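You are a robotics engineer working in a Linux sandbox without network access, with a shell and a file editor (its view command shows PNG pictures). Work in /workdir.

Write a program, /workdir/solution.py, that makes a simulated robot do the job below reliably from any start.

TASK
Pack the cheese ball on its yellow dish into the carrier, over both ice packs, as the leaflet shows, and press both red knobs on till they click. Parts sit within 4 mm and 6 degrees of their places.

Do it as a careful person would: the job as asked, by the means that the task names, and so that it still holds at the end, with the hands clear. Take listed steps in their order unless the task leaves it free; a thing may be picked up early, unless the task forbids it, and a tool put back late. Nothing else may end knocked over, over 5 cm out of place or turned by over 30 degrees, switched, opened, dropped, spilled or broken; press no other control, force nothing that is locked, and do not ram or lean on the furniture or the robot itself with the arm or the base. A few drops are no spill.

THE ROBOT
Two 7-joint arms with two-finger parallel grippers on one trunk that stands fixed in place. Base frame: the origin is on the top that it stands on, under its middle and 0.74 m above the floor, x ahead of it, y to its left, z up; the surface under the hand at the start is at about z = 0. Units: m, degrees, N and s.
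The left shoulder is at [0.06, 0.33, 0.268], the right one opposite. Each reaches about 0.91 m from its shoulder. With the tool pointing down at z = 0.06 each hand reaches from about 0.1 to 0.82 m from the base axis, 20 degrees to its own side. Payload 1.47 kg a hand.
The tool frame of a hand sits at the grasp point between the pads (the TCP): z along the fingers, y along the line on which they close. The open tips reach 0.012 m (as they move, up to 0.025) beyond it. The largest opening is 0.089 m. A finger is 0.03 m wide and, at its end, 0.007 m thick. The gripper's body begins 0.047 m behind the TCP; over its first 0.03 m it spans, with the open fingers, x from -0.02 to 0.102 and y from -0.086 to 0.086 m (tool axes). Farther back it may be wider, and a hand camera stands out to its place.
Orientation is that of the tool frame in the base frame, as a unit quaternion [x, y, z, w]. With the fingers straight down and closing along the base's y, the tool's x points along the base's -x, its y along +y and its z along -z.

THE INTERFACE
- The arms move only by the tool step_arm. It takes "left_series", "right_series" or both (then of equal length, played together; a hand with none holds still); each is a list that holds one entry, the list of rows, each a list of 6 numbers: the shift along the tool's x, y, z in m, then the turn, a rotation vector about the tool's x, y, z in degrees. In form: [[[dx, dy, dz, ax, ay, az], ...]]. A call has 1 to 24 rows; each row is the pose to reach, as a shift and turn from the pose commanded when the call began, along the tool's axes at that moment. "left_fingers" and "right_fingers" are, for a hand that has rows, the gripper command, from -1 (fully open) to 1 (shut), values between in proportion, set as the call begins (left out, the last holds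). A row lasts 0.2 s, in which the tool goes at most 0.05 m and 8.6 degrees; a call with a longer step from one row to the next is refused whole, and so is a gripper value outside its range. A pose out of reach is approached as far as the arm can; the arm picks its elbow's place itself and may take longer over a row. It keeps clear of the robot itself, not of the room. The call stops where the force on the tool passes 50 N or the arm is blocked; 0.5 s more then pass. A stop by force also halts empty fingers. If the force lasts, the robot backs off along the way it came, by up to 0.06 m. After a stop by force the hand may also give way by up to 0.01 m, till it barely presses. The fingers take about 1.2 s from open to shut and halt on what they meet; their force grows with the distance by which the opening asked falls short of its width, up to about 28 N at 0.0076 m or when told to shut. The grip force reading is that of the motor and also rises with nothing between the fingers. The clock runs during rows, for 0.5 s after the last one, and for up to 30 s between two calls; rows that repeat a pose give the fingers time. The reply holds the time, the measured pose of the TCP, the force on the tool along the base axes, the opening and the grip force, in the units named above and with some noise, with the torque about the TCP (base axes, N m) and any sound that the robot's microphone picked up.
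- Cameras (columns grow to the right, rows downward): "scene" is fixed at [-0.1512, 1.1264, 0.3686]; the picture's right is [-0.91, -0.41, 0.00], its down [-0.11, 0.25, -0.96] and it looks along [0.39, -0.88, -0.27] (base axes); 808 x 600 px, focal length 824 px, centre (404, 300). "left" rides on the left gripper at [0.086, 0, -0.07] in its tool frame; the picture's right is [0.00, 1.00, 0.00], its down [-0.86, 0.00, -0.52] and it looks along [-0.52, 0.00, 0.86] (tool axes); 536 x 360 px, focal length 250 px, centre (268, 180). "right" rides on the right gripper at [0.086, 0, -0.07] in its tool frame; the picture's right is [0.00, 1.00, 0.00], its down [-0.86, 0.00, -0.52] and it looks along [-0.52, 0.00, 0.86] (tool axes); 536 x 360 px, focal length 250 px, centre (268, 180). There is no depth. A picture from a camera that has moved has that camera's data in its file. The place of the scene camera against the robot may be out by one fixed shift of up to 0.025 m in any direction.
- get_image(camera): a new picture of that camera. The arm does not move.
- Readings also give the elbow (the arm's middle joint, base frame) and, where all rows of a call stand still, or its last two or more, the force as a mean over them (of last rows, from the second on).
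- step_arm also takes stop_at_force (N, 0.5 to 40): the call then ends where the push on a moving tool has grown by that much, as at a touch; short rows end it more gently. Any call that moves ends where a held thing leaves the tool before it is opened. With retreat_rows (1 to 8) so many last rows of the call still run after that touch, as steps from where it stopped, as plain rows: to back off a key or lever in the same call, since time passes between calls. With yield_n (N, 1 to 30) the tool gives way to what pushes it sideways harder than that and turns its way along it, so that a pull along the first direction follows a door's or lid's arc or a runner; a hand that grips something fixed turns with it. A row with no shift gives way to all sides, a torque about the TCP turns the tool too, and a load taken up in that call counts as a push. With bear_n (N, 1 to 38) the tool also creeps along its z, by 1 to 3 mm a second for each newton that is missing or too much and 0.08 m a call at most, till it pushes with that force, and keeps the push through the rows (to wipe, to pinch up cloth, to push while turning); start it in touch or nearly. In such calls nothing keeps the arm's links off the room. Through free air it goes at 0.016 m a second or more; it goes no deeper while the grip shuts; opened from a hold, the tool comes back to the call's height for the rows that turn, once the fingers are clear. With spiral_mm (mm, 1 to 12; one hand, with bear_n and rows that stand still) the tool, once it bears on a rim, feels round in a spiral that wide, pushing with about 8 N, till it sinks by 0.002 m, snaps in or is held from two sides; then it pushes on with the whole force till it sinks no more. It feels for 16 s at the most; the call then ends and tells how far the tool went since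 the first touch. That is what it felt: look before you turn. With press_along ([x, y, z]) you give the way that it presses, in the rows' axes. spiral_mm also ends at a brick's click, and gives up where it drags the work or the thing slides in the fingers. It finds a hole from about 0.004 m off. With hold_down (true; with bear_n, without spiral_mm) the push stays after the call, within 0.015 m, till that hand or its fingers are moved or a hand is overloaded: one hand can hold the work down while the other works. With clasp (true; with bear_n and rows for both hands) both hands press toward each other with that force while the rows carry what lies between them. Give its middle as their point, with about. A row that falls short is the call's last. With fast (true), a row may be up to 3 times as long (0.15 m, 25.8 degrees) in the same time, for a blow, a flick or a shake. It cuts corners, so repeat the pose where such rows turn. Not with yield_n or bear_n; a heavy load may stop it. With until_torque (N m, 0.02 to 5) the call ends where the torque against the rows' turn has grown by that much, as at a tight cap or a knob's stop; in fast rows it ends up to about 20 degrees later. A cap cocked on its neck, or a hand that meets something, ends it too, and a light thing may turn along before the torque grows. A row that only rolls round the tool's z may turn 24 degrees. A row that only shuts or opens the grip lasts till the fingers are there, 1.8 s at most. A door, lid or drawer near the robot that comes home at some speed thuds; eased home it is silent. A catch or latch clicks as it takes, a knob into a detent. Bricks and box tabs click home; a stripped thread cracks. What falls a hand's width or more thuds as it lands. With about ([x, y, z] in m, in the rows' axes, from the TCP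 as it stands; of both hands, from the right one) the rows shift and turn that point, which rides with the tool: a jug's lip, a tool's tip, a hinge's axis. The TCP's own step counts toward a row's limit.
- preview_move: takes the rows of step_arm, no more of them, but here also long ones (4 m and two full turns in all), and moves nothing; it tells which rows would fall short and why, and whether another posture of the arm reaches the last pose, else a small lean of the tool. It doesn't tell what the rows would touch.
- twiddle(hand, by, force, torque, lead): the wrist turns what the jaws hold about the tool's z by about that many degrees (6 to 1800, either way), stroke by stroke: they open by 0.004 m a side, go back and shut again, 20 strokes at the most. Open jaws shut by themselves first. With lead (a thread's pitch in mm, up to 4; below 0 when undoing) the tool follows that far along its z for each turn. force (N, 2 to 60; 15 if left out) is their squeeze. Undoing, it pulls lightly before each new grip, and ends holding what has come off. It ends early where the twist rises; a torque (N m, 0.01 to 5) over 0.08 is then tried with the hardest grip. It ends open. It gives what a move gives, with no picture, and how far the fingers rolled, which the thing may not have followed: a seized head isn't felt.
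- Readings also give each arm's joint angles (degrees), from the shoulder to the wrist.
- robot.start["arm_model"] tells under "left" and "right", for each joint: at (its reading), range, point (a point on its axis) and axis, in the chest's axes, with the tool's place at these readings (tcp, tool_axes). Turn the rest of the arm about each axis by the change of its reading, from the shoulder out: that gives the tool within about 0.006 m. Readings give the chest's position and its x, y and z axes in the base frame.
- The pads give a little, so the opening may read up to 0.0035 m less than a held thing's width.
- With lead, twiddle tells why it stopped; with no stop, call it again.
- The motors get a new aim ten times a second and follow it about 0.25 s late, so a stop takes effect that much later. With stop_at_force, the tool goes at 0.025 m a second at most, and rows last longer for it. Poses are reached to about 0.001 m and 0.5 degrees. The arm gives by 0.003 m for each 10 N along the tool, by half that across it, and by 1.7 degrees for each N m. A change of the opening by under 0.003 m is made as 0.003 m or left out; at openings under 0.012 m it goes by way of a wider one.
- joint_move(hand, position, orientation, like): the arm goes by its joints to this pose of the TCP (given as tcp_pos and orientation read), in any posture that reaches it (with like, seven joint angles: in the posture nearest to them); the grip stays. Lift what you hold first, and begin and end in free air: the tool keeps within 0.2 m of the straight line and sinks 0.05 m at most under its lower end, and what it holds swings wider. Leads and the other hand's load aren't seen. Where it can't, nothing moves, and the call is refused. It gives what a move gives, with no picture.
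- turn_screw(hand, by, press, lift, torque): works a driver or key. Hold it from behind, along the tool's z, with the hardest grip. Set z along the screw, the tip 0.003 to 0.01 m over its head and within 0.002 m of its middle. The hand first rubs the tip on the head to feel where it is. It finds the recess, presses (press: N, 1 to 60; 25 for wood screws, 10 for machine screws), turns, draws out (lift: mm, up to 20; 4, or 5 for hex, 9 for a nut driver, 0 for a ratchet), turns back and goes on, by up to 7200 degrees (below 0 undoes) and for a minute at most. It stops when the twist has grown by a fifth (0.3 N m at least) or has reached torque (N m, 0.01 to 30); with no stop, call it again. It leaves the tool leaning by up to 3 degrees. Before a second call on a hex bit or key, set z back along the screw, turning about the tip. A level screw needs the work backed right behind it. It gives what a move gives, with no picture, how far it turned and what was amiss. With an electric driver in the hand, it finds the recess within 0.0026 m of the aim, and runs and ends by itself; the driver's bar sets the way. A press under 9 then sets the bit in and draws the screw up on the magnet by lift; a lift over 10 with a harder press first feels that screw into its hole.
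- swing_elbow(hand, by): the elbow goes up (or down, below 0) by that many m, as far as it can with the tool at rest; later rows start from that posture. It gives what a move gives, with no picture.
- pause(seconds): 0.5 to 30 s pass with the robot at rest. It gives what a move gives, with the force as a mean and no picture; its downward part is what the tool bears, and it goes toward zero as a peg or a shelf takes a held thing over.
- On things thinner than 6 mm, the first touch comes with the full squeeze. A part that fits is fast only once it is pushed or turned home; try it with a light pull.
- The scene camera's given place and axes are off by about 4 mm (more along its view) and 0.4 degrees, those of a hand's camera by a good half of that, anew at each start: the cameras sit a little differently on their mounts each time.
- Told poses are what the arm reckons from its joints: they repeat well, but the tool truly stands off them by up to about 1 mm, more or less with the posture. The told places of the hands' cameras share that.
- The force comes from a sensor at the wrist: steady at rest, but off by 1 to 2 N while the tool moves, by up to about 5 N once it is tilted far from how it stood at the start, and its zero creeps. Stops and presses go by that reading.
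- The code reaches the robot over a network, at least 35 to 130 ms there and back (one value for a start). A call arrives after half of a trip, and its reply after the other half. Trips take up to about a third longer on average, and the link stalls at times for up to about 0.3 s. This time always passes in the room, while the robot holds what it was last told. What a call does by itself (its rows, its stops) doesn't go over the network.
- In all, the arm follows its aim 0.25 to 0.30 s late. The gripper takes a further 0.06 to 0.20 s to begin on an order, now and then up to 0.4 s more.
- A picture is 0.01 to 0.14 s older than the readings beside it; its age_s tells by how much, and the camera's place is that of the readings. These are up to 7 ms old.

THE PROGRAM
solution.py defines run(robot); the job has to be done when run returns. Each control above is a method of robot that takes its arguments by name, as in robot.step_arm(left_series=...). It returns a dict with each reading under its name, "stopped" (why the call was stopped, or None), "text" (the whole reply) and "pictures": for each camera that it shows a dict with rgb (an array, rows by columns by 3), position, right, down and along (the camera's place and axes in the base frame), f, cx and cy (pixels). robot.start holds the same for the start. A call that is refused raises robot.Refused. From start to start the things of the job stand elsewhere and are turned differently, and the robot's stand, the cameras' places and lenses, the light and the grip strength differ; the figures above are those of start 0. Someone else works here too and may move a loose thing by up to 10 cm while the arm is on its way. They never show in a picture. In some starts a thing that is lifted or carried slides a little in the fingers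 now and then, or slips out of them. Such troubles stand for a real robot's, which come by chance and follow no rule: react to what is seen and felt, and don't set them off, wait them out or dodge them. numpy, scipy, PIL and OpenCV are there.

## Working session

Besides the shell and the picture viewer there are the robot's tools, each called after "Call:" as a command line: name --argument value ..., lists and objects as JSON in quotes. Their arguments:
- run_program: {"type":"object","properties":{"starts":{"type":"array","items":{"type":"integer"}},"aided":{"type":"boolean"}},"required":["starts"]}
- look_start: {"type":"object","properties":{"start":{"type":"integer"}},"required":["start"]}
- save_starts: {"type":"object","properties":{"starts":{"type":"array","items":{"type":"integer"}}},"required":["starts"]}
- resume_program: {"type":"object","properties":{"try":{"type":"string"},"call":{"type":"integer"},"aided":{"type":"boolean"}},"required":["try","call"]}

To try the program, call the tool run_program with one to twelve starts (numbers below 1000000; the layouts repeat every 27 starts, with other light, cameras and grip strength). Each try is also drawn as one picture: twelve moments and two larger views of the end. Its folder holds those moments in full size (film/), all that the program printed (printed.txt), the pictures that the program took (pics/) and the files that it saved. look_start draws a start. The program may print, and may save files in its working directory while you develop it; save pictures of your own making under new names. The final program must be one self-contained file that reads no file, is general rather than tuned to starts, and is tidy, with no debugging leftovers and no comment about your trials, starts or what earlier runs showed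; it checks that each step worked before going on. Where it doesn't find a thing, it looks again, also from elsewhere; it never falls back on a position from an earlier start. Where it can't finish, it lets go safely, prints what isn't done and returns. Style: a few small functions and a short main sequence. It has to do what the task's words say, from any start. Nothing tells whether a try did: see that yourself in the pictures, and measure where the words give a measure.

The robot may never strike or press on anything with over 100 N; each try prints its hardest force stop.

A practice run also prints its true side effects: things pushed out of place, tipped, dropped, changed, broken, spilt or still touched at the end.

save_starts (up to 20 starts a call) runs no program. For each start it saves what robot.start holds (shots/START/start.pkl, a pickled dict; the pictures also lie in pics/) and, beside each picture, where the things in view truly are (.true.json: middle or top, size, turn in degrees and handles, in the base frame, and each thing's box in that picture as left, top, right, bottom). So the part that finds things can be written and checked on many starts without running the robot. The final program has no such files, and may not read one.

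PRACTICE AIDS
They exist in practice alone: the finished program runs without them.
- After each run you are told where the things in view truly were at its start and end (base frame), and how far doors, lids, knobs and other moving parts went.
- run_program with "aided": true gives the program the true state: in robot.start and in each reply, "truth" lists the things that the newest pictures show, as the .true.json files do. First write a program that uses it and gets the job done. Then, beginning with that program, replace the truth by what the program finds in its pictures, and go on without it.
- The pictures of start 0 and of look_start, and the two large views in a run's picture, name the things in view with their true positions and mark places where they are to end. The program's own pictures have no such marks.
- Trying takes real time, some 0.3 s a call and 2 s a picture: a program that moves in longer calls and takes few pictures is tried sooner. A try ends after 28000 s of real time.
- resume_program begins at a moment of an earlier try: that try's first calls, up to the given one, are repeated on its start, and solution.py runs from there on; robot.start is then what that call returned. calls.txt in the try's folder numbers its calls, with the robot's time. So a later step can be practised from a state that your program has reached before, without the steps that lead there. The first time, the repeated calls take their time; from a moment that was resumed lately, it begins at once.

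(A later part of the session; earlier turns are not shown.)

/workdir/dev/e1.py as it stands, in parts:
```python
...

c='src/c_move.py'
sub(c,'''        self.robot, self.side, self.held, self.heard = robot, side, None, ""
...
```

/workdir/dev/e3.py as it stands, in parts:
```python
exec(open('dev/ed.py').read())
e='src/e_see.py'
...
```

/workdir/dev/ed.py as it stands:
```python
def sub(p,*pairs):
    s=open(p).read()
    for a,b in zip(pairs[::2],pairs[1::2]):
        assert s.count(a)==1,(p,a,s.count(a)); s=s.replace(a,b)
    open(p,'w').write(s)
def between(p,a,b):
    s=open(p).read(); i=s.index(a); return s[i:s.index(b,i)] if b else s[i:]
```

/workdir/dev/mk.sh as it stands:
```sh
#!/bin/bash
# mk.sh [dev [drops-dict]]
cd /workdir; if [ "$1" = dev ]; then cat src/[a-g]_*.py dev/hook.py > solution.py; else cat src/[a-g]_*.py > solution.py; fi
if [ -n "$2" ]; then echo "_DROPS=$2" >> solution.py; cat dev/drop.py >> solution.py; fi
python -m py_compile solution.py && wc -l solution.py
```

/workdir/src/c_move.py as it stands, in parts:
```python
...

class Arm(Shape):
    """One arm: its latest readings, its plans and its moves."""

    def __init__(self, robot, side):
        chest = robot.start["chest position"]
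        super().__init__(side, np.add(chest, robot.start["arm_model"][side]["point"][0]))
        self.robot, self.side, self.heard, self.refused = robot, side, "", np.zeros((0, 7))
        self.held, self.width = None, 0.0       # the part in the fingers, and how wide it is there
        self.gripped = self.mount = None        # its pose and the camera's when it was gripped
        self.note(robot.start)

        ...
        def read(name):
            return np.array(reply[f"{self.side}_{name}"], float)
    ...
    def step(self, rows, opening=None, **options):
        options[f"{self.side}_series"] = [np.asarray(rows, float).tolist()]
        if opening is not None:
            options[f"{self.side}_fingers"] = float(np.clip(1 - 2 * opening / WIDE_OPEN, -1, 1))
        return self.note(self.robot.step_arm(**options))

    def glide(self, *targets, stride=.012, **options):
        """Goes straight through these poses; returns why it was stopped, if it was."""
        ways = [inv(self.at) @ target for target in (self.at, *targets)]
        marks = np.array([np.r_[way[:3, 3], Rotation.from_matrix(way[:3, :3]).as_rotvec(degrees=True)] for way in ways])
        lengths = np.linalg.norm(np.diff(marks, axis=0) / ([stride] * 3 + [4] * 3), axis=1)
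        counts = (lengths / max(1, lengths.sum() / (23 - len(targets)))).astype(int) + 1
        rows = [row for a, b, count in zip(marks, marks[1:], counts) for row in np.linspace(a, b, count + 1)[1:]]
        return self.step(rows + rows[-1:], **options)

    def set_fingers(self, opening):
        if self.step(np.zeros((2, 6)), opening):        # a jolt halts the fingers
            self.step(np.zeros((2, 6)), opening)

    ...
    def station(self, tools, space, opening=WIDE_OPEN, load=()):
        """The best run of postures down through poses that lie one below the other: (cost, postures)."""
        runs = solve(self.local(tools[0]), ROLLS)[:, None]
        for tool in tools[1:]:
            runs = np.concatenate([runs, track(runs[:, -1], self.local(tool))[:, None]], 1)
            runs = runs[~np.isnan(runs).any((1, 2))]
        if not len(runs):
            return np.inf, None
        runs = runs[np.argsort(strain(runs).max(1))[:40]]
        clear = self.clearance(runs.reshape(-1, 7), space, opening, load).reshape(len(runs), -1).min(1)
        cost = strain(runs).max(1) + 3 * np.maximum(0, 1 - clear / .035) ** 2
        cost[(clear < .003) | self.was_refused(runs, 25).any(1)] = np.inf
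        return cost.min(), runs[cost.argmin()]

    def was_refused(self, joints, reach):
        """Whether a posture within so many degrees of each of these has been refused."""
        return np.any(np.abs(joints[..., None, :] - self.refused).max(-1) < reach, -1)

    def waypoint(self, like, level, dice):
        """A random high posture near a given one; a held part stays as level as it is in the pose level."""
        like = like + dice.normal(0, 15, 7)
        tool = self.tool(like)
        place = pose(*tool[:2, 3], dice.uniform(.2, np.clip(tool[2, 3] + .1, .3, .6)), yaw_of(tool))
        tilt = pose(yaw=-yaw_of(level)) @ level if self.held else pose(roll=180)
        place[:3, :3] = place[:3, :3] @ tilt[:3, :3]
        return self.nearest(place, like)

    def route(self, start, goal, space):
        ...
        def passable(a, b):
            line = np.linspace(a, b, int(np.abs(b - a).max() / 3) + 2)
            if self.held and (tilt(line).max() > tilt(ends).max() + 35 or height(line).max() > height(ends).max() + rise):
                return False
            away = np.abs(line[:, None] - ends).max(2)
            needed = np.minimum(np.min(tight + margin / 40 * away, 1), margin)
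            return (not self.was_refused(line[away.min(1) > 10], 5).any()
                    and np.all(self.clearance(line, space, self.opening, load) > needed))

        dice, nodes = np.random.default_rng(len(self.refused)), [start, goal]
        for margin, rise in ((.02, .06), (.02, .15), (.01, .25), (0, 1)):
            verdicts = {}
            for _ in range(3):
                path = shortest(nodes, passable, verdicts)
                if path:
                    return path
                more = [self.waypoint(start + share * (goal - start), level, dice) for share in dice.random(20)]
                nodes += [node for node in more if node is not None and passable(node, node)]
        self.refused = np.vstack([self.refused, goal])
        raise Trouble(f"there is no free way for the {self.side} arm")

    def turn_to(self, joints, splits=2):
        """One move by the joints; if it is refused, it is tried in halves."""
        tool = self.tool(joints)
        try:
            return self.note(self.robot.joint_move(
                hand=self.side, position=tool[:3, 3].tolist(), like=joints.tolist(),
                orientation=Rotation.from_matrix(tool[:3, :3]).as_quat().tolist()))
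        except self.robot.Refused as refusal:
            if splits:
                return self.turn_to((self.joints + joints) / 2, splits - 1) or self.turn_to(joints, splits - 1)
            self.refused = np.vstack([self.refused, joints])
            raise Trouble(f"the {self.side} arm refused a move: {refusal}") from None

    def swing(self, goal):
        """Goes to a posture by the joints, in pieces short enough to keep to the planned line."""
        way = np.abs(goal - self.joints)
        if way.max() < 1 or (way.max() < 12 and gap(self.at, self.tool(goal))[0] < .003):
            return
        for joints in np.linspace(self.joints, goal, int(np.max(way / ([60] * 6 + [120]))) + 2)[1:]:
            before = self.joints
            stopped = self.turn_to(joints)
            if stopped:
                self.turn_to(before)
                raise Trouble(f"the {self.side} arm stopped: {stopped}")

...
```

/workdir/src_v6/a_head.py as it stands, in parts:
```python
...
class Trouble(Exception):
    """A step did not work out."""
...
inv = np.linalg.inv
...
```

```bash
cd /workdir && grep -h "^!!" runs/*/log.txt | sed 's/[0-9.]\+/N/g' | cut -c1-140 | sort | uniq -c | sort -rn | head -30; grep -rh -o "'stopped': '[^']*'\|STOP[A-Za-z]* .\{0,80\}" runs/00*/printed.txt runs/00*/log.txt 2>/dev/null | sed 's/[0-9.]\+/N/g'| sort | uniq -c | sort -rn | head
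```

```text
     49 !! The carrier is packed; both knobs have clickedN
     31 !! Trying again: the base is nowhere to be seenN
     30 !! Trying again: the knob cannot be brought to its placeN
     28 !! Trying again: the ice pack slipped out of the fingersN
     27 !! Trying again: the ice pack cannot be brought to its placeN
     24 !! Trying again: the knob does not go homeN
     19 !! Trying again: the base is not where it wasN
     17 !! Trying again: the ice pack is nowhere to be seenN
     17 !! Trying again: the dish does not go homeN
     16 !! Trying again: the left arm refused a move: it found no way there; nothing movedN
     15 !! Trying again: the shelf cannot be brought to its placeN
     15 !! Trying again: the knob slipped out of the fingersN
     15 !! Trying again: the dome is nowhere to be seenN
     14 !! Trying again: the right arm refused a move: it found no way there; nothing movedN
     13 !! Trying again: the dish slipped out of the fingersN
     12 !! Trying again: the ice pack is not where it wasN
     11 !! Trying again: the shelf slipped out of the fingersN
     11 !! The carrier is packed and both knobs have clickedN
      8 !! Trying again: the shelf is not where it wasN
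      6 !! Giving up: the knob could not be packedN Not packed: knob, knobN
      6 !! Giving up: the ice pack could not be packedN Not packed: ice pack, shelf, dish, dome, knob, knobN
      5 !! Trying again: the shelf sits off its placeN
      5 !! Trying again: the fingers missed the ice packN
      5 !! Trying again: the dome slipped out of the fingersN
      4 !! Trying again: there is no free way for the left armN
      4 !! Trying again: the knob is not where it wasN
      4 !! Giving up: the knob could not be packedN Not packed: knobN
      3 !! Trying again: the right arm was stopped: stopped (right hand): the arm was blocked (forearm on something outside); the commanded pose is 
      3 !! Trying again: the ice pack does not go homeN
      3 !! Trying again: the dome is not where it wasN
```

```bash
cd /workdir && cat > /tmp/e2.py <<'E'
exec(open('dev/ed.py').read())
sub('src/c_move.py',
between('src/c_move.py','    def glide(','    def set_fingers'),
'''    def glide(self, *targets, stride=.012, **options):
        """Goes straight through these poses and tells whether a touch has ended that; goes back if blocked."""
        start = self.at
        stopped = self.step(rows_through(start, targets, stride), **options)
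        if "blocked" in str(stopped):
            self.shun(self.joints)
            self.step(rows_through(self.at, [start], stride))
            raise Trouble(f"the {self.side} arm was blocked")
        return bool(stopped)

''',
'''class Arm(Shape):
''','''def rows_through(start, targets, stride):
    """The rows for step_arm that lead straight through these poses and rest at the last."""
    ways = [inv(start) @ target for target in (start, *targets)]
    marks = np.array([np.r_[way[:3, 3], Rotation.from_matrix(way[:3, :3]).as_rotvec(degrees=True)] for way in ways])
    lengths = np.linalg.norm(np.diff(marks, axis=0) / ([stride] * 3 + [4] * 3), axis=1)
    counts = (lengths / max(1, lengths.sum() / (23 - len(targets)))).astype(int) + 1
    rows = [row for a, b, count in zip(marks, marks[1:], counts) for row in np.linspace(a, b, count + 1)[1:]]
    return rows + rows[-1:]


class Arm(Shape):
''',
'''self.robot, self.side, self.heard, self.refused = robot, side, "", np.zeros((0, 7))
''','''self.robot, self.side, self.heard = robot, side, ""
        self.shunned = np.zeros((0, 7))         # postures that could not be reached
''',
'''self.was_refused(runs, 25)''','''self.shuns(runs, 25)''',
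between('src/c_move.py','    def was_refused(','    def waypoint'),
'''    def shun(self, joints):
        self.shunned = np.vstack([self.shunned, joints])

    def shuns(self, joints, reach):
        """Whether each of these postures lies within so many degrees of one that could not be reached."""
        return np.any(np.abs(joints[..., None, :] - self.shunned).max(-1) < reach, -1)

''',
'self.was_refused(line','self.shuns(line',
'len(self.refused)','len(self.shunned)',
'self.refused = np.vstack([self.refused, goal])','self.shun(goal)',
'self.refused = np.vstack([self.refused, joints])','self.shun(joints)',
'''                self.turn_to(before)
                raise Trouble(f"the {self.side} arm stopped: {stopped}")''','''                self.shun(self.joints)
                self.turn_to(before)
                raise Trouble(f"the {self.side} arm was {stopped}")''')
E
python /tmp/e2.py; grep -n "refused" src/*.py dev/hook.py dev/drop.py | cut -c1-150; (MODE=pack OMP_NUM_THREADS=1 python dev/t10.py $(seq 0 2 26) > /tmp/a.txt 2>&1 &  MODE=pack OMP_NUM_THREADS=1 python dev/t10.py $(seq 1 2 26) > /tmp/b.txt 2>&1; wait); cat /tmp/a.txt /tmp/b.txt | sort -n | cut -c1-160
```

```text
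src/c_move.py:181:        """One move by the joints; if it is refused, it is tried in halves."""
src/c_move.py:191:            raise Trouble(f"the {self.side} arm refused a move: {refusal}") from None
src/f_cell.py:8:ALOOF = .022        # a move that comes nearer than this to the other arm's limbs is refused
0 rest4 at -0.175,0.208,56 pack>T90:l0/4.6 pack>T0:r-30/1.9 pack:l-0/0.4 17s
1 rest3 at -0.096,-0.190,108 pack>T90:r0/2.7 pack>T0:r40/6.3 pack:r-0/0.1 17s
2 rest4 at -0.207,0.158,176 pack>T90:r0/5.8 pack>T0:l20/4.4 pack:r-0/3.1 53s
3 rest4 at -0.110,-0.169,-106 pack>T90:r0/3.0 pack>T0:r-20/2.0 pack:r-0/0.1 15s
4 rest4 at 0.237,0.150,164 pack>T90:r0/5.6 pack>T0:l-30/3.1 pack:l-0/0.7 22s
5 rest4 at -0.134,-0.153,-29 pack>T90:l0/2.7 pack>T0:l-30/2.0 pack:l-0/0.3 15s
6 rest3 at -0.100,0.221,39 pack>T90:r0/2.9 pack>T0:l-30/2.5 pack:l-0/0.1 16s
7 rest4 at -0.252,-0.075,90 pack>T90:r0/4.6 pack>T0:l-30/2.4 pack:l-0/0.1 22s
8 rest4 at -0.223,-0.003,-55 pack>T90:l0/4.1 pack>T0:l-20/2.0 pack:r-0/0.2 17s
9 rest3 at 0.266,-0.066,37 pack>T90:r0/3.3 pack>T0:r-20/7.3 pack:l-0/1.6 34s
10 rest4 at -0.293,-0.082,-88 pack>T90:r0/3.6 pack>T0:l-30/3.3 pack:r-0/0.1 18s
11 rest2 at -0.204,-0.199,-164 pack>T90:l-30/4.1 pack>T0:r-30/2.0 pack:l-0/0.1 15s
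12 rest3 at -0.167,-0.012,-107 pack>T90:l0/7.7 pack>T0:l-30/2.2 pack:r-0/0.2 16s
13 rest4 at -0.049,0.246,29 pack>T90:l0/3.2 pack>T0:r-30/1.8 pack:l-0/0.2 16s
14 rest2 at -0.197,-0.132,34 pack>T90:l-40/3.1 pack>T0:r40/6.0 pack:r-0/1.4 20s
15 rest4 at 0.157,0.073,108 pack>T90:l0/5.8 pack>T0:l-20/2.0 pack:r-0/0.1 14s
16 rest3 at 0.265,-0.095,87 pack>T90:l0/6.6 pack>T0:l-20/2.5 pack:r10/1.2 18s
17 rest4 at -0.171,0.060,-122 pack>T90:r0/4.5 pack>T0:r-30/3.1 pack:l-0/1.4 27s
18 rest4 at -0.231,-0.062,47 pack>T90:r0/3.2 pack>T0:l-20/2.2 pack:r-0/0.9 19s
19 rest3 at -0.233,-0.055,5 pack>T90:l0/4.5 pack>T0:r-20/2.0 pack:r-0/0.5 17s
20 rest4 at 0.007,0.238,-107 !!! the ice pack cannot be brought to its place 4s
21 rest2 at 0.154,-0.183,124 pack>T90:l-30/2.7 pack>T0:r-20/2.0 pack:r-0/0.1 11s
22 rest4 at -0.156,0.095,-114 pack>T90:l0/3.4 pack>T0:r40/3.8 pack:l-0/1.4 25s
23 rest2 at -0.081,0.219,141 pack>T90:r-40/3.7 pack>T0:l-30/4.5 pack:l-0/0.2 13s
24 rest3 at -0.095,-0.181,-84 pack>T90:r0/3.6 pack>T0:r-30/2.0 pack:l-0/0.5 16s
25 rest3 at 0.284,0.051,-137 pack>T90:r0/3.4 pack>T0:l-20/2.0 pack:r-0/0.1 12s
26 rest4 at -0.003,-0.165,69 pack>T90:l0/2.4 pack>T0:l-20/2.0 pack:r-0/0.1 13s
```

```bash
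cd /workdir && sed -i 's/raise Trouble(f"the {self.side} arm was {stopped}")/raise Trouble(f"the {self.side} arm was stopped on its way")/' src/c_move.py && bash dev/mk.sh dev
```

```text
1588 solution.py
```

Call:
resume_program --try "020_start218" --call 35 --aided true

```text
start 218: the program ran to its end; ended at 728 s after 390 calls; force stops 0; side effects: none; picture: runs/026_start218/film.png
truly, at the start (base frame, m): carrier base middle [0.287, -0.138, 0.031], turned -171.0 degrees; ice pack middle [0.2, 0.087, 0.011], turned -97.0 degrees; ice pack middle [0.057, 0.151, 0.011], turned 124.0 degrees; carrier shelf middle [0.397, -0.437, 0.018], turned -86.0 degrees; cheese ball dish middle [0.237, -0.444, 0.047], turned -90.0 degrees; carrier dome middle [0.357, 0.14, 0.068], turned 87.0 degrees; locking knob middle [0.191, -0.584, 0.011], turned 14.0 degrees; locking knob middle [0.118, -0.425, 0.011], turned -20.0 degrees; leaflet middle [0.586, -0.154, 0.133], turned -90.0 degrees
truly, at the end (base frame, m): carrier base middle [0.288, -0.143, 0.031], turned -172.0 degrees; ice pack middle [0.293, -0.183, 0.016], turned 8.0 degrees; ice pack middle [0.282, -0.103, 0.016], turned 8.0 degrees; carrier shelf middle [0.288, -0.143, 0.048], turned -172.0 degrees; cheese ball dish middle [0.289, -0.143, 0.081], turned 8.0 degrees; carrier dome middle [0.287, -0.144, 0.11], turned 8.0 degrees; locking knob middle [0.419, -0.124, 0.058], turned 63.0 degrees; locking knob middle [0.156, -0.161, 0.058], turned -110.0 degrees
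The carrier is packed; both knobs have clicked.
```

Call:
run_program --starts '[239,240,241,242,243,244,245,246,247,248,249,250]' --aided true

```text
start 239: the program ran to its end; ended at 2379 s after 1188 calls; force stops 0; side effects: none; picture: runs/027_start239/film.png
truly, at the start (base frame, m): carrier base middle [0.402, 0.169, 0.031], turned 84.0 degrees; ice pack middle [0.208, 0.202, 0.011], turned -51.0 degrees; ice pack middle [0.243, 0.473, 0.011], turned 174.0 degrees; carrier shelf middle [0.446, -0.273, 0.018], turned -100.0 degrees; cheese ball dish middle [0.203, -0.132, 0.047], turned 157.0 degrees; carrier dome middle [0.529, 0.517, 0.068], turned 20.0 degrees; locking knob middle [0.211, -0.018, 0.011], turned 121.0 degrees; leaflet middle [0.637, 0.135, 0.133], turned -90.0 degrees
truly, at the end (base frame, m): carrier base middle [0.404, 0.169, 0.031], turned 84.0 degrees; ice pack middle [0.444, 0.165, 0.016], turned -96.0 degrees; ice pack middle [0.365, 0.152, 0.023], turned 81.0 degrees; carrier shelf middle [0.446, -0.273, 0.018], turned -100.0 degrees; cheese ball dish middle [0.203, -0.132, 0.047], turned 157.0 degrees; carrier dome middle [0.529, 0.517, 0.068], turned 20.0 degrees; locking knob middle [0.169, -0.311, 0.011], turned -104.0 degrees; locking knob middle [0.211, -0.018, 0.011], turned 121.0 degrees
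truly, parts that move: microwave time dial turns from 0 (shut) to 330 (open) degrees: 0 at the start, 0 to 0 on the way, 0 at the end; microwave start button slides from 0 (shut) to 2 (open) mm: -0 at the start, -0 to -0 on the way, -0 at the end
Trying again: the ice pack slipped out of the fingers.
Trying again: the ice pack slipped out of the fingers.
Trying again: the ice pack cannot be brought to its place.
Trying again: the ice pack cannot be brought to its place.
Trying again: the ice pack cannot be brought to its place.
Trying again: the ice pack cannot be brought to its place.
Trying again: the ice pack cannot be brought to its place.
Trying again: the ice pack cannot be brought to its place.
Trying again: the ice pack cannot be brought to its place.
Trying again: the ice pack cannot be brought to its place.
Trying again: the ice pack cannot be brought to its place.
Trying again: the ice pack cannot be brought to its place.
Trying again: the ice pack cannot be brought to its place.
Trying again: the ice pack cannot be brought to its place.
Trying again: the ice pack cannot be brought to its place.
Giving up: the ice pack could not be packed. Not packed: ice pack, shelf, dish, dome, knob, knob.

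start 240: the program ran to its end; ended at 678 s after 425 calls; force stops 0; side effects: none; picture: runs/027_start240/film.png
truly, at the start (base frame, m): carrier base middle [0.37, 0.053, 0.031], turned -94.0 degrees; ice pack middle [0.147, 0.041, 0.011], turned -99.0 degrees; ice pack middle [0.223, 0.386, 0.011], turned -23.0 degrees; carrier shelf middle [0.516, -0.344, 0.018], turned 118.0 degrees; cheese ball dish middle [0.272, -0.319, 0.047], turned -90.0 degrees; carrier dome middle [0.42, 0.384, 0.068], turned -88.0 degrees; locking knob middle [0.497, -0.088, 0.011], turned -82.0 degrees; locking knob middle [0.143, -0.231, 0.011], turned 39.0 degrees; leaflet middle [0.637, 0.099, 0.133], turned -87.0 degrees
truly, at the end (base frame, m): carrier base middle [0.37, 0.053, 0.031], turned -94.0 degrees; ice pack middle [0.41, 0.051, 0.016], turned -94.0 degrees; carrier shelf middle [0.371, 0.054, 0.048], turned -94.0 degrees; cheese ball dish middle [0.371, 0.054, 0.081], turned 86.0 degrees; carrier dome middle [0.371, 0.052, 0.11], turned -94.0 degrees; locking knob middle [0.361, -0.079, 0.058], turned -98.0 degrees; locking knob middle [0.38, 0.186, 0.058], turned 84.0 degrees
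truly, parts that move: microwave time dial turns from 0 (shut) to 330 (open) degrees: 0 at the start, 0 to 0 on the way, 0 at the end; microwave start button slides from 0 (shut) to 2 (open) mm: -0 at the start, -0 to -0 on the way, -0 at the end; microwave stop button slides from 0 (shut) to 2 (open) mm: -0 at the start, -0 to -0 on the way, -0 at the end
Trying again: the shelf slipped out of the fingers.
Trying again: the dish slipped out of the fingers.
The carrier is packed; both knobs have clicked.

start 241: the program ran to its end; ended at 903 s after 558 calls; force stops 0; side effects: none; picture: runs/027_start241/film.png
truly, at the start (base frame, m): carrier base middle [0.416, -0.081, 0.031], turned -96.0 degrees; ice pack middle [0.183, -0.138, 0.011], turned 155.0 degrees; ice pack middle [0.07, 0.18, 0.011], turned 61.0 degrees; carrier shelf middle [0.584, -0.486, 0.018], turned -123.0 degrees; cheese ball dish middle [0.226, -0.368, 0.047], turned 175.0 degrees; carrier dome middle [0.385, 0.295, 0.068], turned -63.0 degrees; locking knob middle [0.353, -0.504, 0.011], turned -50.0 degrees; locking knob middle [0.304, -0.555, 0.011], turned 5.0 degrees; leaflet middle [0.645, -0.082, 0.133], turned -90.0 degrees
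truly, at the end (base frame, m): carrier base middle [0.415, -0.082, 0.031], turned -96.0 degrees; ice pack middle [0.455, -0.086, 0.016], turned 84.0 degrees; ice pack middle [0.376, -0.077, 0.016], turned 84.0 degrees; carrier shelf middle [0.415, -0.082, 0.048], turned -96.0 degrees; cheese ball dish middle [0.415, -0.082, 0.081], turned 84.0 degrees; carrier dome middle [0.415, -0.083, 0.11], turned 84.0 degrees; locking knob middle [0.401, -0.214, 0.058], turned -167.0 degrees; locking knob middle [0.429, 0.051, 0.058], turned 138.0 degrees
Trying again: the knob slipped out of the fingers.
Trying again: the knob is not where it was.
The carrier is packed; both knobs have clicked.

start 242: the program ran to its end; ended at 2014 s after 1171 calls; force stops 0; side effects: none; picture: runs/027_start242/film.png
truly, at the start (base frame, m): carrier base middle [0.41, -0.197, 0.031], turned -83.0 degrees; ice pack middle [0.222, -0.064, 0.011], turned -74.0 degrees; ice pack middle [0.157, 0.154, 0.011], turned -23.0 degrees; carrier shelf middle [0.482, -0.544, 0.018], turned -106.0 degrees; cheese ball dish middle [0.235, -0.483, 0.047], turned 28.0 degrees; carrier dome middle [0.478, 0.162, 0.068], turned 176.0 degrees; locking knob middle [0.172, -0.274, 0.011], turned 46.0 degrees; locking knob middle [0.271, -0.752, 0.011], turned -159.0 degrees; leaflet middle [0.636, -0.204, 0.133], turned -90.0 degrees
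truly, at the end (base frame, m): carrier base middle [0.41, -0.197, 0.031], turned -83.0 degrees; ice pack middle [0.371, -0.202, 0.016], turned -83.0 degrees; ice pack middle [0.45, -0.191, 0.016], turned -83.0 degrees; carrier shelf middle [0.409, -0.195, 0.054], turned -82.0 degrees; cheese ball dish middle [0.235, -0.483, 0.047], turned 28.0 degrees; carrier dome middle [0.478, 0.162, 0.068], turned 176.0 degrees; locking knob middle [0.172, -0.274, 0.011], turned 46.0 degrees; locking knob middle [0.271, -0.752, 0.011], turned -159.0 degrees
truly, parts that move: microwave time dial turns from 0 (shut) to 330 (open) degrees: 0 at the start, 0 to 0 on the way, 0 at the end; microwave stop button slides from 0 (shut) to 2 (open) mm: -0 at the start, -0 to -0 on the way, -0 at the end
Trying again: the shelf seems to sit off its place.
Trying again: the shelf cannot be brought to its place.
Trying again: the shelf cannot be brought to its place.
Trying again: the shelf cannot be brought to its place.
Trying again: the shelf cannot be brought to its place.
Trying again: the shelf cannot be brought to its place.
Trying again: the shelf cannot be brought to its place.
Trying again: the shelf cannot be brought to its place.
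Trying again: the shelf cannot be brought to its place.
Trying again: the shelf cannot be brought to its place.
Trying again: the shelf cannot be brought to its place.
Trying again: the shelf cannot be brought to its place.
Trying again: the shelf cannot be brought to its place.
Trying again: the shelf cannot be brought to its place.
Trying again: the shelf cannot be brought to its place.
Trying again: the shelf cannot be brought to its place.
Giving up: the shelf could not be packed. Not packed: shelf, dish, dome, knob, knob.

start 243: the program ran to its end; ended at 500 s after 331 calls; force stops 0; side effects: none; picture: runs/027_start243/film.png
truly, at the start (base frame, m): carrier base middle [0.339, 0.118, 0.031], turned 162.0 degrees; ice pack middle [0.206, 0.345, 0.011], turned -179.0 degrees; ice pack middle [0.132, 0.533, 0.011], turned 29.0 degrees; carrier shelf middle [0.495, -0.294, 0.018], turned 129.0 degrees; cheese ball dish middle [0.263, -0.138, 0.047], turned -107.0 degrees; carrier dome middle [0.48, 0.496, 0.068], turned -70.0 degrees; locking knob middle [0.43, -0.063, 0.011], turned -111.0 degrees; leaflet middle [0.646, 0.099, 0.133], turned -90.0 degrees; microwave start button middle [0.299, 0.81, 0.219], slid to -0.0 (shut 0.0, open 0.002); microwave time dial middle [0.29, 0.832, 0.327], turned to 0.0 degrees (shut 0.0, open 330.0)
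truly, at the end (base frame, m): carrier base middle [0.34, 0.118, 0.031], turned 163.0 degrees; carrier shelf middle [0.341, 0.118, 0.048], turned -17.0 degrees; cheese ball dish middle [0.34, 0.118, 0.081], turned 163.0 degrees; carrier dome middle [0.341, 0.117, 0.11], turned -18.0 degrees; locking knob middle [0.467, 0.078, 0.058], turned -68.0 degrees; locking knob middle [0.213, 0.157, 0.058], turned -137.0 degrees
truly, parts that move: microwave start button slides from 0 (shut) to 2 (open) mm: -0 at the start, -0 to -0 on the way, -0 at the end; microwave time dial turns from 0 (shut) to 330 (open) degrees: 0 at the start, 0 to 0 on the way, 0 at the end
The carrier is packed; both knobs have clicked.

start 244: the program ran to its end; ended at 539 s after 355 calls; force stops 0; side effects: none; picture: runs/027_start244/film.png
truly, at the start (base frame, m): carrier base middle [0.402, 0.068, 0.031], turned -98.0 degrees; ice pack middle [0.204, 0.16, 0.011], turned -36.0 degrees; ice pack middle [0.203, 0.453, 0.011], turned 155.0 degrees; carrier shelf middle [0.502, -0.279, 0.018], turned -33.0 degrees; cheese ball dish middle [0.127, -0.176, 0.047], turned -175.0 degrees; carrier dome middle [0.391, 0.472, 0.068], turned -93.0 degrees; locking knob middle [0.251, -0.044, 0.011], turned 121.0 degrees; locking knob middle [0.325, -0.173, 0.011], turned -174.0 degrees; leaflet middle [0.63, 0.126, 0.133], turned -87.0 degrees
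truly, at the end (base frame, m): carrier base middle [0.402, 0.068, 0.031], turned -98.0 degrees; ice pack middle [0.441, 0.062, 0.016], turned 82.0 degrees; ice pack middle [0.363, 0.073, 0.016], turned 81.0 degrees; carrier shelf middle [0.402, 0.068, 0.048], turned -99.0 degrees; cheese ball dish middle [0.402, 0.068, 0.081], turned -99.0 degrees; carrier dome middle [0.402, 0.068, 0.11], turned 81.0 degrees; locking knob middle [0.383, -0.064, 0.058], turned -157.0 degrees; locking knob middle [0.421, 0.2, 0.058], turned -71.0 degrees
The carrier is packed; both knobs have clicked.

start 245: the program ran to its end; ended at 605 s after 383 calls; force stops 0; side effects: none; picture: runs/027_start245/film.png
truly, at the start (base frame, m): carrier base middle [0.287, -0.138, 0.031], turned -171.0 degrees; ice pack middle [0.2, 0.087, 0.011], turned -97.0 degrees; ice pack middle [0.057, 0.151, 0.011], turned 124.0 degrees; carrier shelf middle [0.397, -0.437, 0.018], turned -86.0 degrees; cheese ball dish middle [0.237, -0.444, 0.047], turned -91.0 degrees; carrier dome middle [0.357, 0.14, 0.068], turned 87.0 degrees; locking knob middle [0.191, -0.584, 0.011], turned 14.0 degrees; locking knob middle [0.118, -0.425, 0.011], turned -20.0 degrees; leaflet middle [0.586, -0.154, 0.133], turned -90.0 degrees
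truly, at the end (base frame, m): carrier base middle [0.288, -0.138, 0.031], turned -171.0 degrees; ice pack middle [0.295, -0.178, 0.016], turned 10.0 degrees; ice pack middle [0.282, -0.099, 0.016], turned -170.0 degrees; carrier shelf middle [0.29, -0.138, 0.048], turned -171.0 degrees; cheese ball dish middle [0.289, -0.138, 0.081], turned 9.0 degrees; carrier dome middle [0.287, -0.139, 0.11], turned 9.0 degrees; locking knob middle [0.42, -0.117, 0.058], turned 64.0 degrees; locking knob middle [0.157, -0.16, 0.058], turned -110.0 degrees
The carrier is packed; both knobs have clicked.

start 246: the program ran to its end; ended at 555 s after 377 calls; force stops 0; side effects: none; picture: runs/027_start246/film.png
truly, at the start (base frame, m): carrier base middle [0.404, -0.198, 0.031], turned -99.0 degrees; ice pack middle [0.222, -0.284, 0.011], turned -64.0 degrees; ice pack middle [0.101, 0.141, 0.011], turned 124.0 degrees; carrier shelf middle [0.529, -0.617, 0.018], turned 64.0 degrees; cheese ball dish middle [0.282, -0.46, 0.047], turned -93.0 degrees; carrier dome middle [0.408, 0.193, 0.068], turned -69.0 degrees; locking knob middle [0.119, -0.515, 0.011], turned -171.0 degrees; locking knob middle [0.234, -0.667, 0.011], turned -90.0 degrees; leaflet middle [0.638, -0.212, 0.133], turned -91.0 degrees
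truly, at the end (base frame, m): carrier base middle [0.405, -0.198, 0.031], turned -99.0 degrees; ice pack middle [0.444, -0.205, 0.016], turned 81.0 degrees; ice pack middle [0.366, -0.192, 0.016], turned -99.0 degrees; carrier shelf middle [0.405, -0.199, 0.048], turned -99.0 degrees; cheese ball dish middle [0.405, -0.2, 0.081], turned -99.0 degrees; carrier dome middle [0.404, -0.199, 0.11], turned -99.0 degrees; locking knob middle [0.425, -0.067, 0.058], turned -35.0 degrees; locking knob middle [0.385, -0.33, 0.058], turned -168.0 degrees; microwave start button middle [0.299, 0.51, 0.219], slid to -0.0 (shut 0.0, open 0.002)
truly, parts that move: microwave start button slides from 0 (shut) to 2 (open) mm: -0 at the start, -0 to -0 on the way, -0 at the end
Trying again: the dish slipped out of the fingers.
The carrier is packed; both knobs have clicked.

start 247: the program ran to its end; ended at 1034 s after 602 calls; force stops 0; side effects: none; picture: runs/027_start247/film.png
truly, at the start (base frame, m): carrier base middle [0.255, 0.059, 0.031], turned 31.0 degrees; ice pack middle [0.231, 0.302, 0.011], turned 137.0 degrees; ice pack middle [0.223, 0.482, 0.011], turned -7.0 degrees; carrier shelf middle [0.407, -0.233, 0.018], turned 94.0 degrees; cheese ball dish middle [0.184, -0.178, 0.047], turned -11.0 degrees; carrier dome middle [0.489, 0.48, 0.068], turned 84.0 degrees; locking knob middle [0.212, -0.339, 0.011], turned -138.0 degrees; locking knob middle [0.396, -0.447, 0.011], turned -117.0 degrees; leaflet middle [0.636, 0.096, 0.133], turned -90.0 degrees
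truly, at the end (base frame, m): carrier base middle [0.254, 0.061, 0.031], turned 31.0 degrees; ice pack middle [0.235, 0.095, 0.016], turned 31.0 degrees; ice pack middle [0.275, 0.026, 0.016], turned 31.0 degrees; carrier shelf middle [0.256, 0.061, 0.048], turned 31.0 degrees; cheese ball dish middle [0.254, 0.06, 0.081], turned 30.0 degrees; carrier dome middle [0.255, 0.062, 0.11], turned -149.0 degrees; locking knob middle [0.369, 0.129, 0.058], turned -175.0 degrees; locking knob middle [0.14, -0.008, 0.058], turned 2.0 degrees
truly, parts that move: microwave start button slides from 0 (shut) to 2 (open) mm: -0 at the start, -0 to -0 on the way, -0 at the end
Trying again: the ice pack is not where it was.
Trying again: the ice pack slipped out of the fingers.
The carrier is packed; both knobs have clicked.

start 248: the program ran to its end; ended at 900 s after 583 calls; force stops 0; side effects: none; picture: runs/027_start248/film.png
truly, at the start (base frame, m): carrier base middle [0.401, 0.008, 0.031], turned -87.0 degrees; ice pack middle [0.106, 0.191, 0.011], turned -129.0 degrees; carrier shelf middle [0.414, -0.275, 0.018], turned -84.0 degrees; cheese ball dish middle [0.212, -0.269, 0.047], turned 160.0 degrees; carrier dome middle [0.341, 0.351, 0.068], turned -90.0 degrees; locking knob middle [0.406, -0.494, 0.011], turned 118.0 degrees; locking knob middle [0.183, -0.396, 0.011], turned 39.0 degrees; leaflet middle [0.636, -0.004, 0.133], turned -90.0 degrees
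truly, at the end (base frame, m): carrier base middle [0.401, 0.009, 0.031], turned -86.0 degrees; ice pack middle [0.362, 0.006, 0.016], turned 94.0 degrees; ice pack middle [0.441, 0.012, 0.016], turned -86.0 degrees; carrier shelf middle [0.402, 0.009, 0.048], turned -86.0 degrees; cheese ball dish middle [0.402, 0.008, 0.081], turned -87.0 degrees; carrier dome middle [0.4, 0.008, 0.11], turned -86.0 degrees; locking knob middle [0.41, -0.124, 0.058], turned -47.0 degrees; locking knob middle [0.393, 0.142, 0.058], turned 91.0 degrees
truly, parts that move: microwave time dial turns from 0 (shut) to 330 (open) degrees: 0 at the start, 0 to 0 on the way, 0 at the end
Trying again: the ice pack slipped out of the fingers.
Trying again: the right arm refused a move: it found no way there; nothing moved.
Trying again: the right arm refused a move: it found no way there; nothing moved.
Trying again: the right arm refused a move: it found no way there; nothing moved.
Trying again: the right arm refused a move: it found no way there; nothing moved.
Trying again: the dome slipped out of the fingers.
The carrier is packed; both knobs have clicked.

start 249: the program ran to its end; ended at 596 s after 390 calls; force stops 0; side effects: none; picture: runs/027_start249/film.png
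truly, at the start (base frame, m): carrier base middle [0.304, -0.224, 0.031], turned 5.0 degrees; ice pack middle [0.203, 0.034, 0.011], turned 16.0 degrees; ice pack middle [0.166, 0.201, 0.011], turned 27.0 degrees; carrier shelf middle [0.56, -0.573, 0.018], turned 134.0 degrees; cheese ball dish middle [0.189, -0.583, 0.047], turned -87.0 degrees; carrier dome middle [0.491, 0.195, 0.068], turned 137.0 degrees; locking knob middle [0.31, -0.728, 0.011], turned 37.0 degrees; locking knob middle [0.222, -0.367, 0.011], turned -11.0 degrees; leaflet middle [0.636, -0.204, 0.133], turned -90.0 degrees
truly, at the end (base frame, m): carrier base middle [0.304, -0.224, 0.031], turned 5.0 degrees; ice pack middle [0.3, -0.185, 0.016], turned 6.0 degrees; ice pack middle [0.309, -0.264, 0.016], turned -174.0 degrees; carrier shelf middle [0.306, -0.224, 0.048], turned 5.0 degrees; cheese ball dish middle [0.306, -0.224, 0.081], turned 5.0 degrees; carrier dome middle [0.305, -0.223, 0.11], turned -175.0 degrees; locking knob middle [0.437, -0.212, 0.058], turned -39.0 degrees; locking knob middle [0.172, -0.237, 0.058], turned -101.0 degrees
Trying again: the fingers missed the knob.
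The carrier is packed; both knobs have clicked.

start 250: the program ran to its end; ended at 648 s after 411 calls; force stops 0; side effects: none; picture: runs/027_start250/film.png
truly, at the start (base frame, m): carrier base middle [0.369, -0.11, 0.031], turned -88.0 degrees; ice pack middle [0.11, -0.027, 0.011], turned -95.0 degrees; ice pack middle [0.146, 0.175, 0.011], turned 104.0 degrees; carrier shelf middle [0.513, -0.489, 0.018], turned -12.0 degrees; cheese ball dish middle [0.202, -0.22, 0.047], turned 93.0 degrees; carrier dome middle [0.428, 0.283, 0.068], turned -6.0 degrees; locking knob middle [0.314, -0.464, 0.011], turned -21.0 degrees; locking knob middle [0.266, -0.606, 0.011], turned 13.0 degrees; leaflet middle [0.636, -0.104, 0.133], turned -90.0 degrees
truly, at the end (base frame, m): carrier base middle [0.37, -0.108, 0.031], turned -88.0 degrees; ice pack middle [0.33, -0.109, 0.016], turned 92.0 degrees; ice pack middle [0.409, -0.106, 0.016], turned 92.0 degrees; carrier shelf middle [0.37, -0.108, 0.048], turned -88.0 degrees; cheese ball dish middle [0.37, -0.108, 0.081], turned -88.0 degrees; carrier dome middle [0.369, -0.109, 0.11], turned -88.0 degrees; locking knob middle [0.374, -0.241, 0.058], turned -90.0 degrees; locking knob middle [0.365, 0.025, 0.058], turned 45.0 degrees
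Trying again: the ice pack slipped out of the fingers.
The carrier is packed; both knobs have clicked.
```

```bash
cd /workdir; grep -n -A34 "===== shelf" runs/027_start242/log.txt | head -75 | cut -c1-260
```

```text
119:===== shelf right cost 0.06 lean 0 x -0.087 w 0.006 goal tilt 0 open 0.035 
120-110 163.5 step r [0.4176, -0.286, 0.5846] F [0.0, 0.0, -0.3] M [0.0, 0.0, 0.0] w 0.0344 0.0 {'right_fingers': 0.213} 
121-111 165.2 join r [0.5109, -0.4033, 0.4696] q [32, 6, -41, 71, -3, 106, 24] 2.3 de 1 F [-0.1, -0.1, -0.3]  
122-112 166.9 join r [0.5179, -0.5339, 0.3372] q [-9, 6, -15, 92, -2, 84, 47] 1.2 de 1 F [-0.5, -0.1, -0.5]  
123-113 168.5 join r [0.454, -0.6298, 0.2132] q [-50, 6, 13, 113, -1, 62, 70] 3.7 de 2 F [0.0, -0.2, -0.3]  
124-114 173.2 step r [0.4539, -0.6289, 0.1168] F [0.3, 0.0, -0.4] M [0.01, 0.05, 0.0] w 0.0344 0.1 {'stop_at_force': 8} 
125-116 get_image right shot 26
126-  FIT14 shelf share 0.89 moved [ 4.9 -2.7  0. ] [-0.  0. -0.] err [-0.3  2.1  0. ] yaw 0.1 tilt 0.0/0
127-117 176.5 step r [0.4581, -0.6257, 0.0665] F [-0.2, -0.1, -0.2] M [0.02, -0.03, 0.0] w 0.0344 0.1  
128-119 get_image right shot 27
129-  FIT15 shelf share 0.75 moved [ 0.4 -0.1  0. ] [-0.  0.  0.] err [-0.2  2.5  0. ] yaw 0.2 tilt 0.0/0
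130-  FIT16 shelf share 0.83 moved [0.1 0.  0. ] [ 0.  0. -0.] err [-0.2  2.6  0.1] yaw 0.2 tilt 0.0/0
131-120 180.0 step r [0.4581, -0.6248, 0.0369] F [0.0, 0.1, -0.3] M [0.0, 0.01, -0.01] w 0.0344 0.1 {'stop_at_force': 8} 
132-121 181.8 step r [0.4581, -0.6248, 0.0369] F [0.1, 0.2, -0.5] M [-0.11, 0.04, -0.01] w 0.006 27.5 {'right_fingers': 1.0} 
133-123 get_image right shot 28
134-124 186.1 step r [0.4582, -0.6253, 0.1165] F [0.0, -0.1, -1.5] M [-0.09, 0.03, 0.0] w 0.006 27.2  
135-125 187.2 join r [0.4583, -0.6255, 0.2129] q [-48, 6, 12, 112, -2, 62, 71] 1.9 de 2 F [0.1, -0.2, -1.2]  
136-126 189.2 join r [0.4169, -0.2842, 0.2134] q [6, -20, 2, 140, 1, 61, 90] 1.3 de 2 F [0.1, 0.1, -1.6]  
137-127 192.6 step r [0.4171, -0.2854, 0.1468] F [0.1, 0.0, -1.7] M [-0.11, 0.0, 0.01] w 0.006 26.9 {'stop_at_force': 8} 
138-129 get_image right shot 29
139-  SLID shelf 2.3mm 0.2deg shot 29  [ 0.  -0.6  0.3] after err [-0.3  0.7  0.7] yaw 0.2 tilt 0.3/0
140-131 get_image right shot 30
141-  SLID shelf 2.3mm 0.2deg shot 30  [ 0.  -0.7  0.3] after err [-0.4  0.7  0.7] yaw 0.2 tilt 0.4/0
142-  FIT17 shelf held share 0.81 moved [-0.1  0.  -0.2] [-0. -0.  0.] err [-0.5  0.7  0.6] yaw 0.2 tilt 0.4/0
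143-  FIT17 base share 0.83 moved [ 2.4 -3.5  0.1] [-0.   0.   0.1] err [-0.5  1.5 -0.4] yaw 0.3 tilt 0.0/0
144-132 198.5 step r [0.4204, -0.2784, 0.0972] F [0.1, 0.1, -1.7] M [-0.12, 0.01, 0.0] w 0.006 27.0 {'stop_at_force': 5} 
145-134 get_image right shot 31
146-  SLID shelf 2.5mm 0.4deg shot 31  [-0.3 -0.2 -0.1] after err [0.2 0.3 0.5] yaw 0.0 tilt 0.1/0
147-  FIT18 shelf held share 0.89 moved [ 0.   0.  -0.2] [-0.  -0.1  0. ] err [0.2 0.4 0.3] yaw 0.0 tilt 0.1/0
148-  FIT18 base share 0.79 moved [-0.2 -0.2  0.1] [ 0.   0.  -0.1] err [-0.3  1.4 -0.3] yaw 0.2 tilt 0.0/0
149-  FIT19 shelf held share 0.89 moved [-0.1  0.  -0.2] [ 0. -0. -0.] err [0.2 0.3 0.1] yaw 0.0 tilt 0.1/0
150-  FIT19 base share 0.81 moved [-0.1  0.1  0.1] [0. 0. 0.] err [-0.3  1.3 -0.3] yaw 0.2 tilt 0.0/0
151-135 203.2 step r [0.4215, -0.2818, 0.0789] F [0.0, 0.5, 0.2] M [-0.15, 0.09, -0.01] w 0.006 27.3 {'stop_at_force': 5} ['stopped in row 14 (right hand): the force on the tool changed by as much as was asked; the commanded pose now ']
152-  LOWER shelf above 11.3
153-136 204.3 step r [0.421, -0.2817, 0.0841] F [-0.2, -0.2, -1.8] M [-0.07, -0.03, 0.0] w 0.006 27.3  
```

```bash
cd /workdir && cat dev/pic.py; grep -n "=====\|!!\|IDENT\|SLID" runs/027_start239/log.txt | head -16 | cut -c1-240; grep -n "=====\|!!\|IDENT\|SLID" runs/027_start242/log.txt | head -12 | cut -c1-240
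```

```text
import sys,pickle,cv2,numpy as np
S,F=pickle.load(open(f'runs/{sys.argv[1]}/shots.pkl','rb'))
ims=[cv2.imdecode(S[int(i)]['pic']['rgb'],1) for i in sys.argv[2:]]
ims+=[ims[0]*0]*(len(ims)%2)
im=np.vstack([np.hstack(ims[i:i+2]) for i in range(0,len(ims),2)])
cv2.imwrite('/tmp/p.png',np.clip(im*1.3,0,255).astype(np.uint8))
14:===== ice pack right cost 0.12 lean 0 x -0.0 w 0.053 goal tilt 0 open 0.075 
30:!! Trying again: the ice pack slipped out of the fingers.
59:  IDENT ice pack [11, 12, 13] [([0.206, 0.204, -0.0], False, 'err [ 0.2  0.5 -0. ] yaw 0.0 tilt 0.0/0')]
75:  IDENT ice pack [14, 15, 16] [([0.244, 0.474, -0.0], False, 'err [ 0.8  1.  -0.1] yaw -0.4 tilt 0.0/0')]
77:===== ice pack right cost 0.13 lean 0 x -0.0 w 0.053 goal tilt 0 open 0.075 
96:  SLID ice pack 4.6mm 1.0deg shot 20 TRUE [-0.2  0.4  4.9] after err [-0.4 -2.9  0.2] yaw -0.2 tilt 1.4/1
98:  SLID ice pack 4.6mm 1.0deg shot 21 TRUE [-0.2  0.4  5. ] after err [-0.3 -2.9  0.3] yaw -0.2 tilt 1.5/1
103:  SLID ice pack 4.8mm 0.9deg shot 22 TRUE [-0.6  1.1  5. ] after err [ 0.2 -3.3 -0. ] yaw 0.6 tilt 0.4/0
142:  IDENT ice pack [28, 29, 30] [([0.244, 0.474, -0.0], False, 'err [ 0.8  1.  -0.1] yaw -0.3 tilt 0.0/0')]
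144:===== ice pack left cost 0.71 lean 0 x -0.0 w 0.053 goal tilt 0 open 0.075 
163:  SLID ice pack 4.7mm 0.4deg shot 34 TRUE [-0.1  1.2  5.1] after err [ 0.7 -2.3  0.3] yaw -0.2 tilt 0.4/1
165:  SLID ice pack 4.8mm 0.4deg shot 35 TRUE [-0.1  1.2  5.2] after err [ 0.7 -2.3  0.4] yaw -0.2 tilt 0.4/1
170:!! Trying again: the ice pack slipped out of the fingers.
233:  IDENT ice pack [45, 46, 47] [([0.366, 0.152, 0.0], False, 'err [  1.4   0.  -11.6] yaw -0.1 tilt 0.0/0')]
240:!! Trying again: the ice pack cannot be brought to its place.
304:  IDENT ice pack [57, 58, 59] [([0.366, 0.153, 0.0], False, 'err [  1.5   0.5 -11.6] yaw 0.0 tilt 0.0/0')]
15:===== ice pack right cost 0.09 lean 0 x -0.0 w 0.053 goal tilt 0 open 0.075 
34:  SLID ice pack 3.3mm 0.6deg shot 7 TRUE [-0.5 -0.   2.5] after err [-0.   0.6 -0.7] yaw -0.2 tilt 0.9/0
36:  SLID ice pack 3.3mm 0.6deg shot 8 TRUE [-0.5 -0.   2.5] after err [-0.   0.6 -0.7] yaw -0.1 tilt 0.9/0
41:  SLID ice pack 3.2mm 0.3deg shot 9 TRUE [ 0.4 -0.1  3.3] after err [-0.1  1.5  0.2] yaw 0.2 tilt 0.1/1
66:===== ice pack left cost 0.14 lean 0 x -0.0 w 0.053 goal tilt 0 open 0.075 
86:  SLID ice pack 8.8mm 0.8deg shot 18 TRUE [ 0.1 -0.3  9. ] after err [-0.7  0.4  0.2] yaw -0.6 tilt 1.2/0
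88:  SLID ice pack 8.7mm 0.8deg shot 19 TRUE [ 0.1 -0.3  9.2] after err [-0.7  0.4  0.4] yaw -0.6 tilt 1.2/0
93:  SLID ice pack 8.7mm 0.7deg shot 20 TRUE [ 0.4 -0.3  9.5] after err [-0.8  0.7  0.8] yaw 0.4 tilt 0.2/1
119:===== shelf right cost 0.06 lean 0 x -0.087 w 0.006 goal tilt 0 open 0.035 
139:  SLID shelf 2.3mm 0.2deg shot 29  [ 0.  -0.6  0.3] after err [-0.3  0.7  0.7] yaw 0.2 tilt 0.3/0
141:  SLID shelf 2.3mm 0.2deg shot 30  [ 0.  -0.7  0.3] after err [-0.4  0.7  0.7] yaw 0.2 tilt 0.4/0
146:  SLID shelf 2.5mm 0.4deg shot 31  [-0.3 -0.2 -0.1] after err [0.2 0.3 0.5] yaw 0.0 tilt 0.1/0
```

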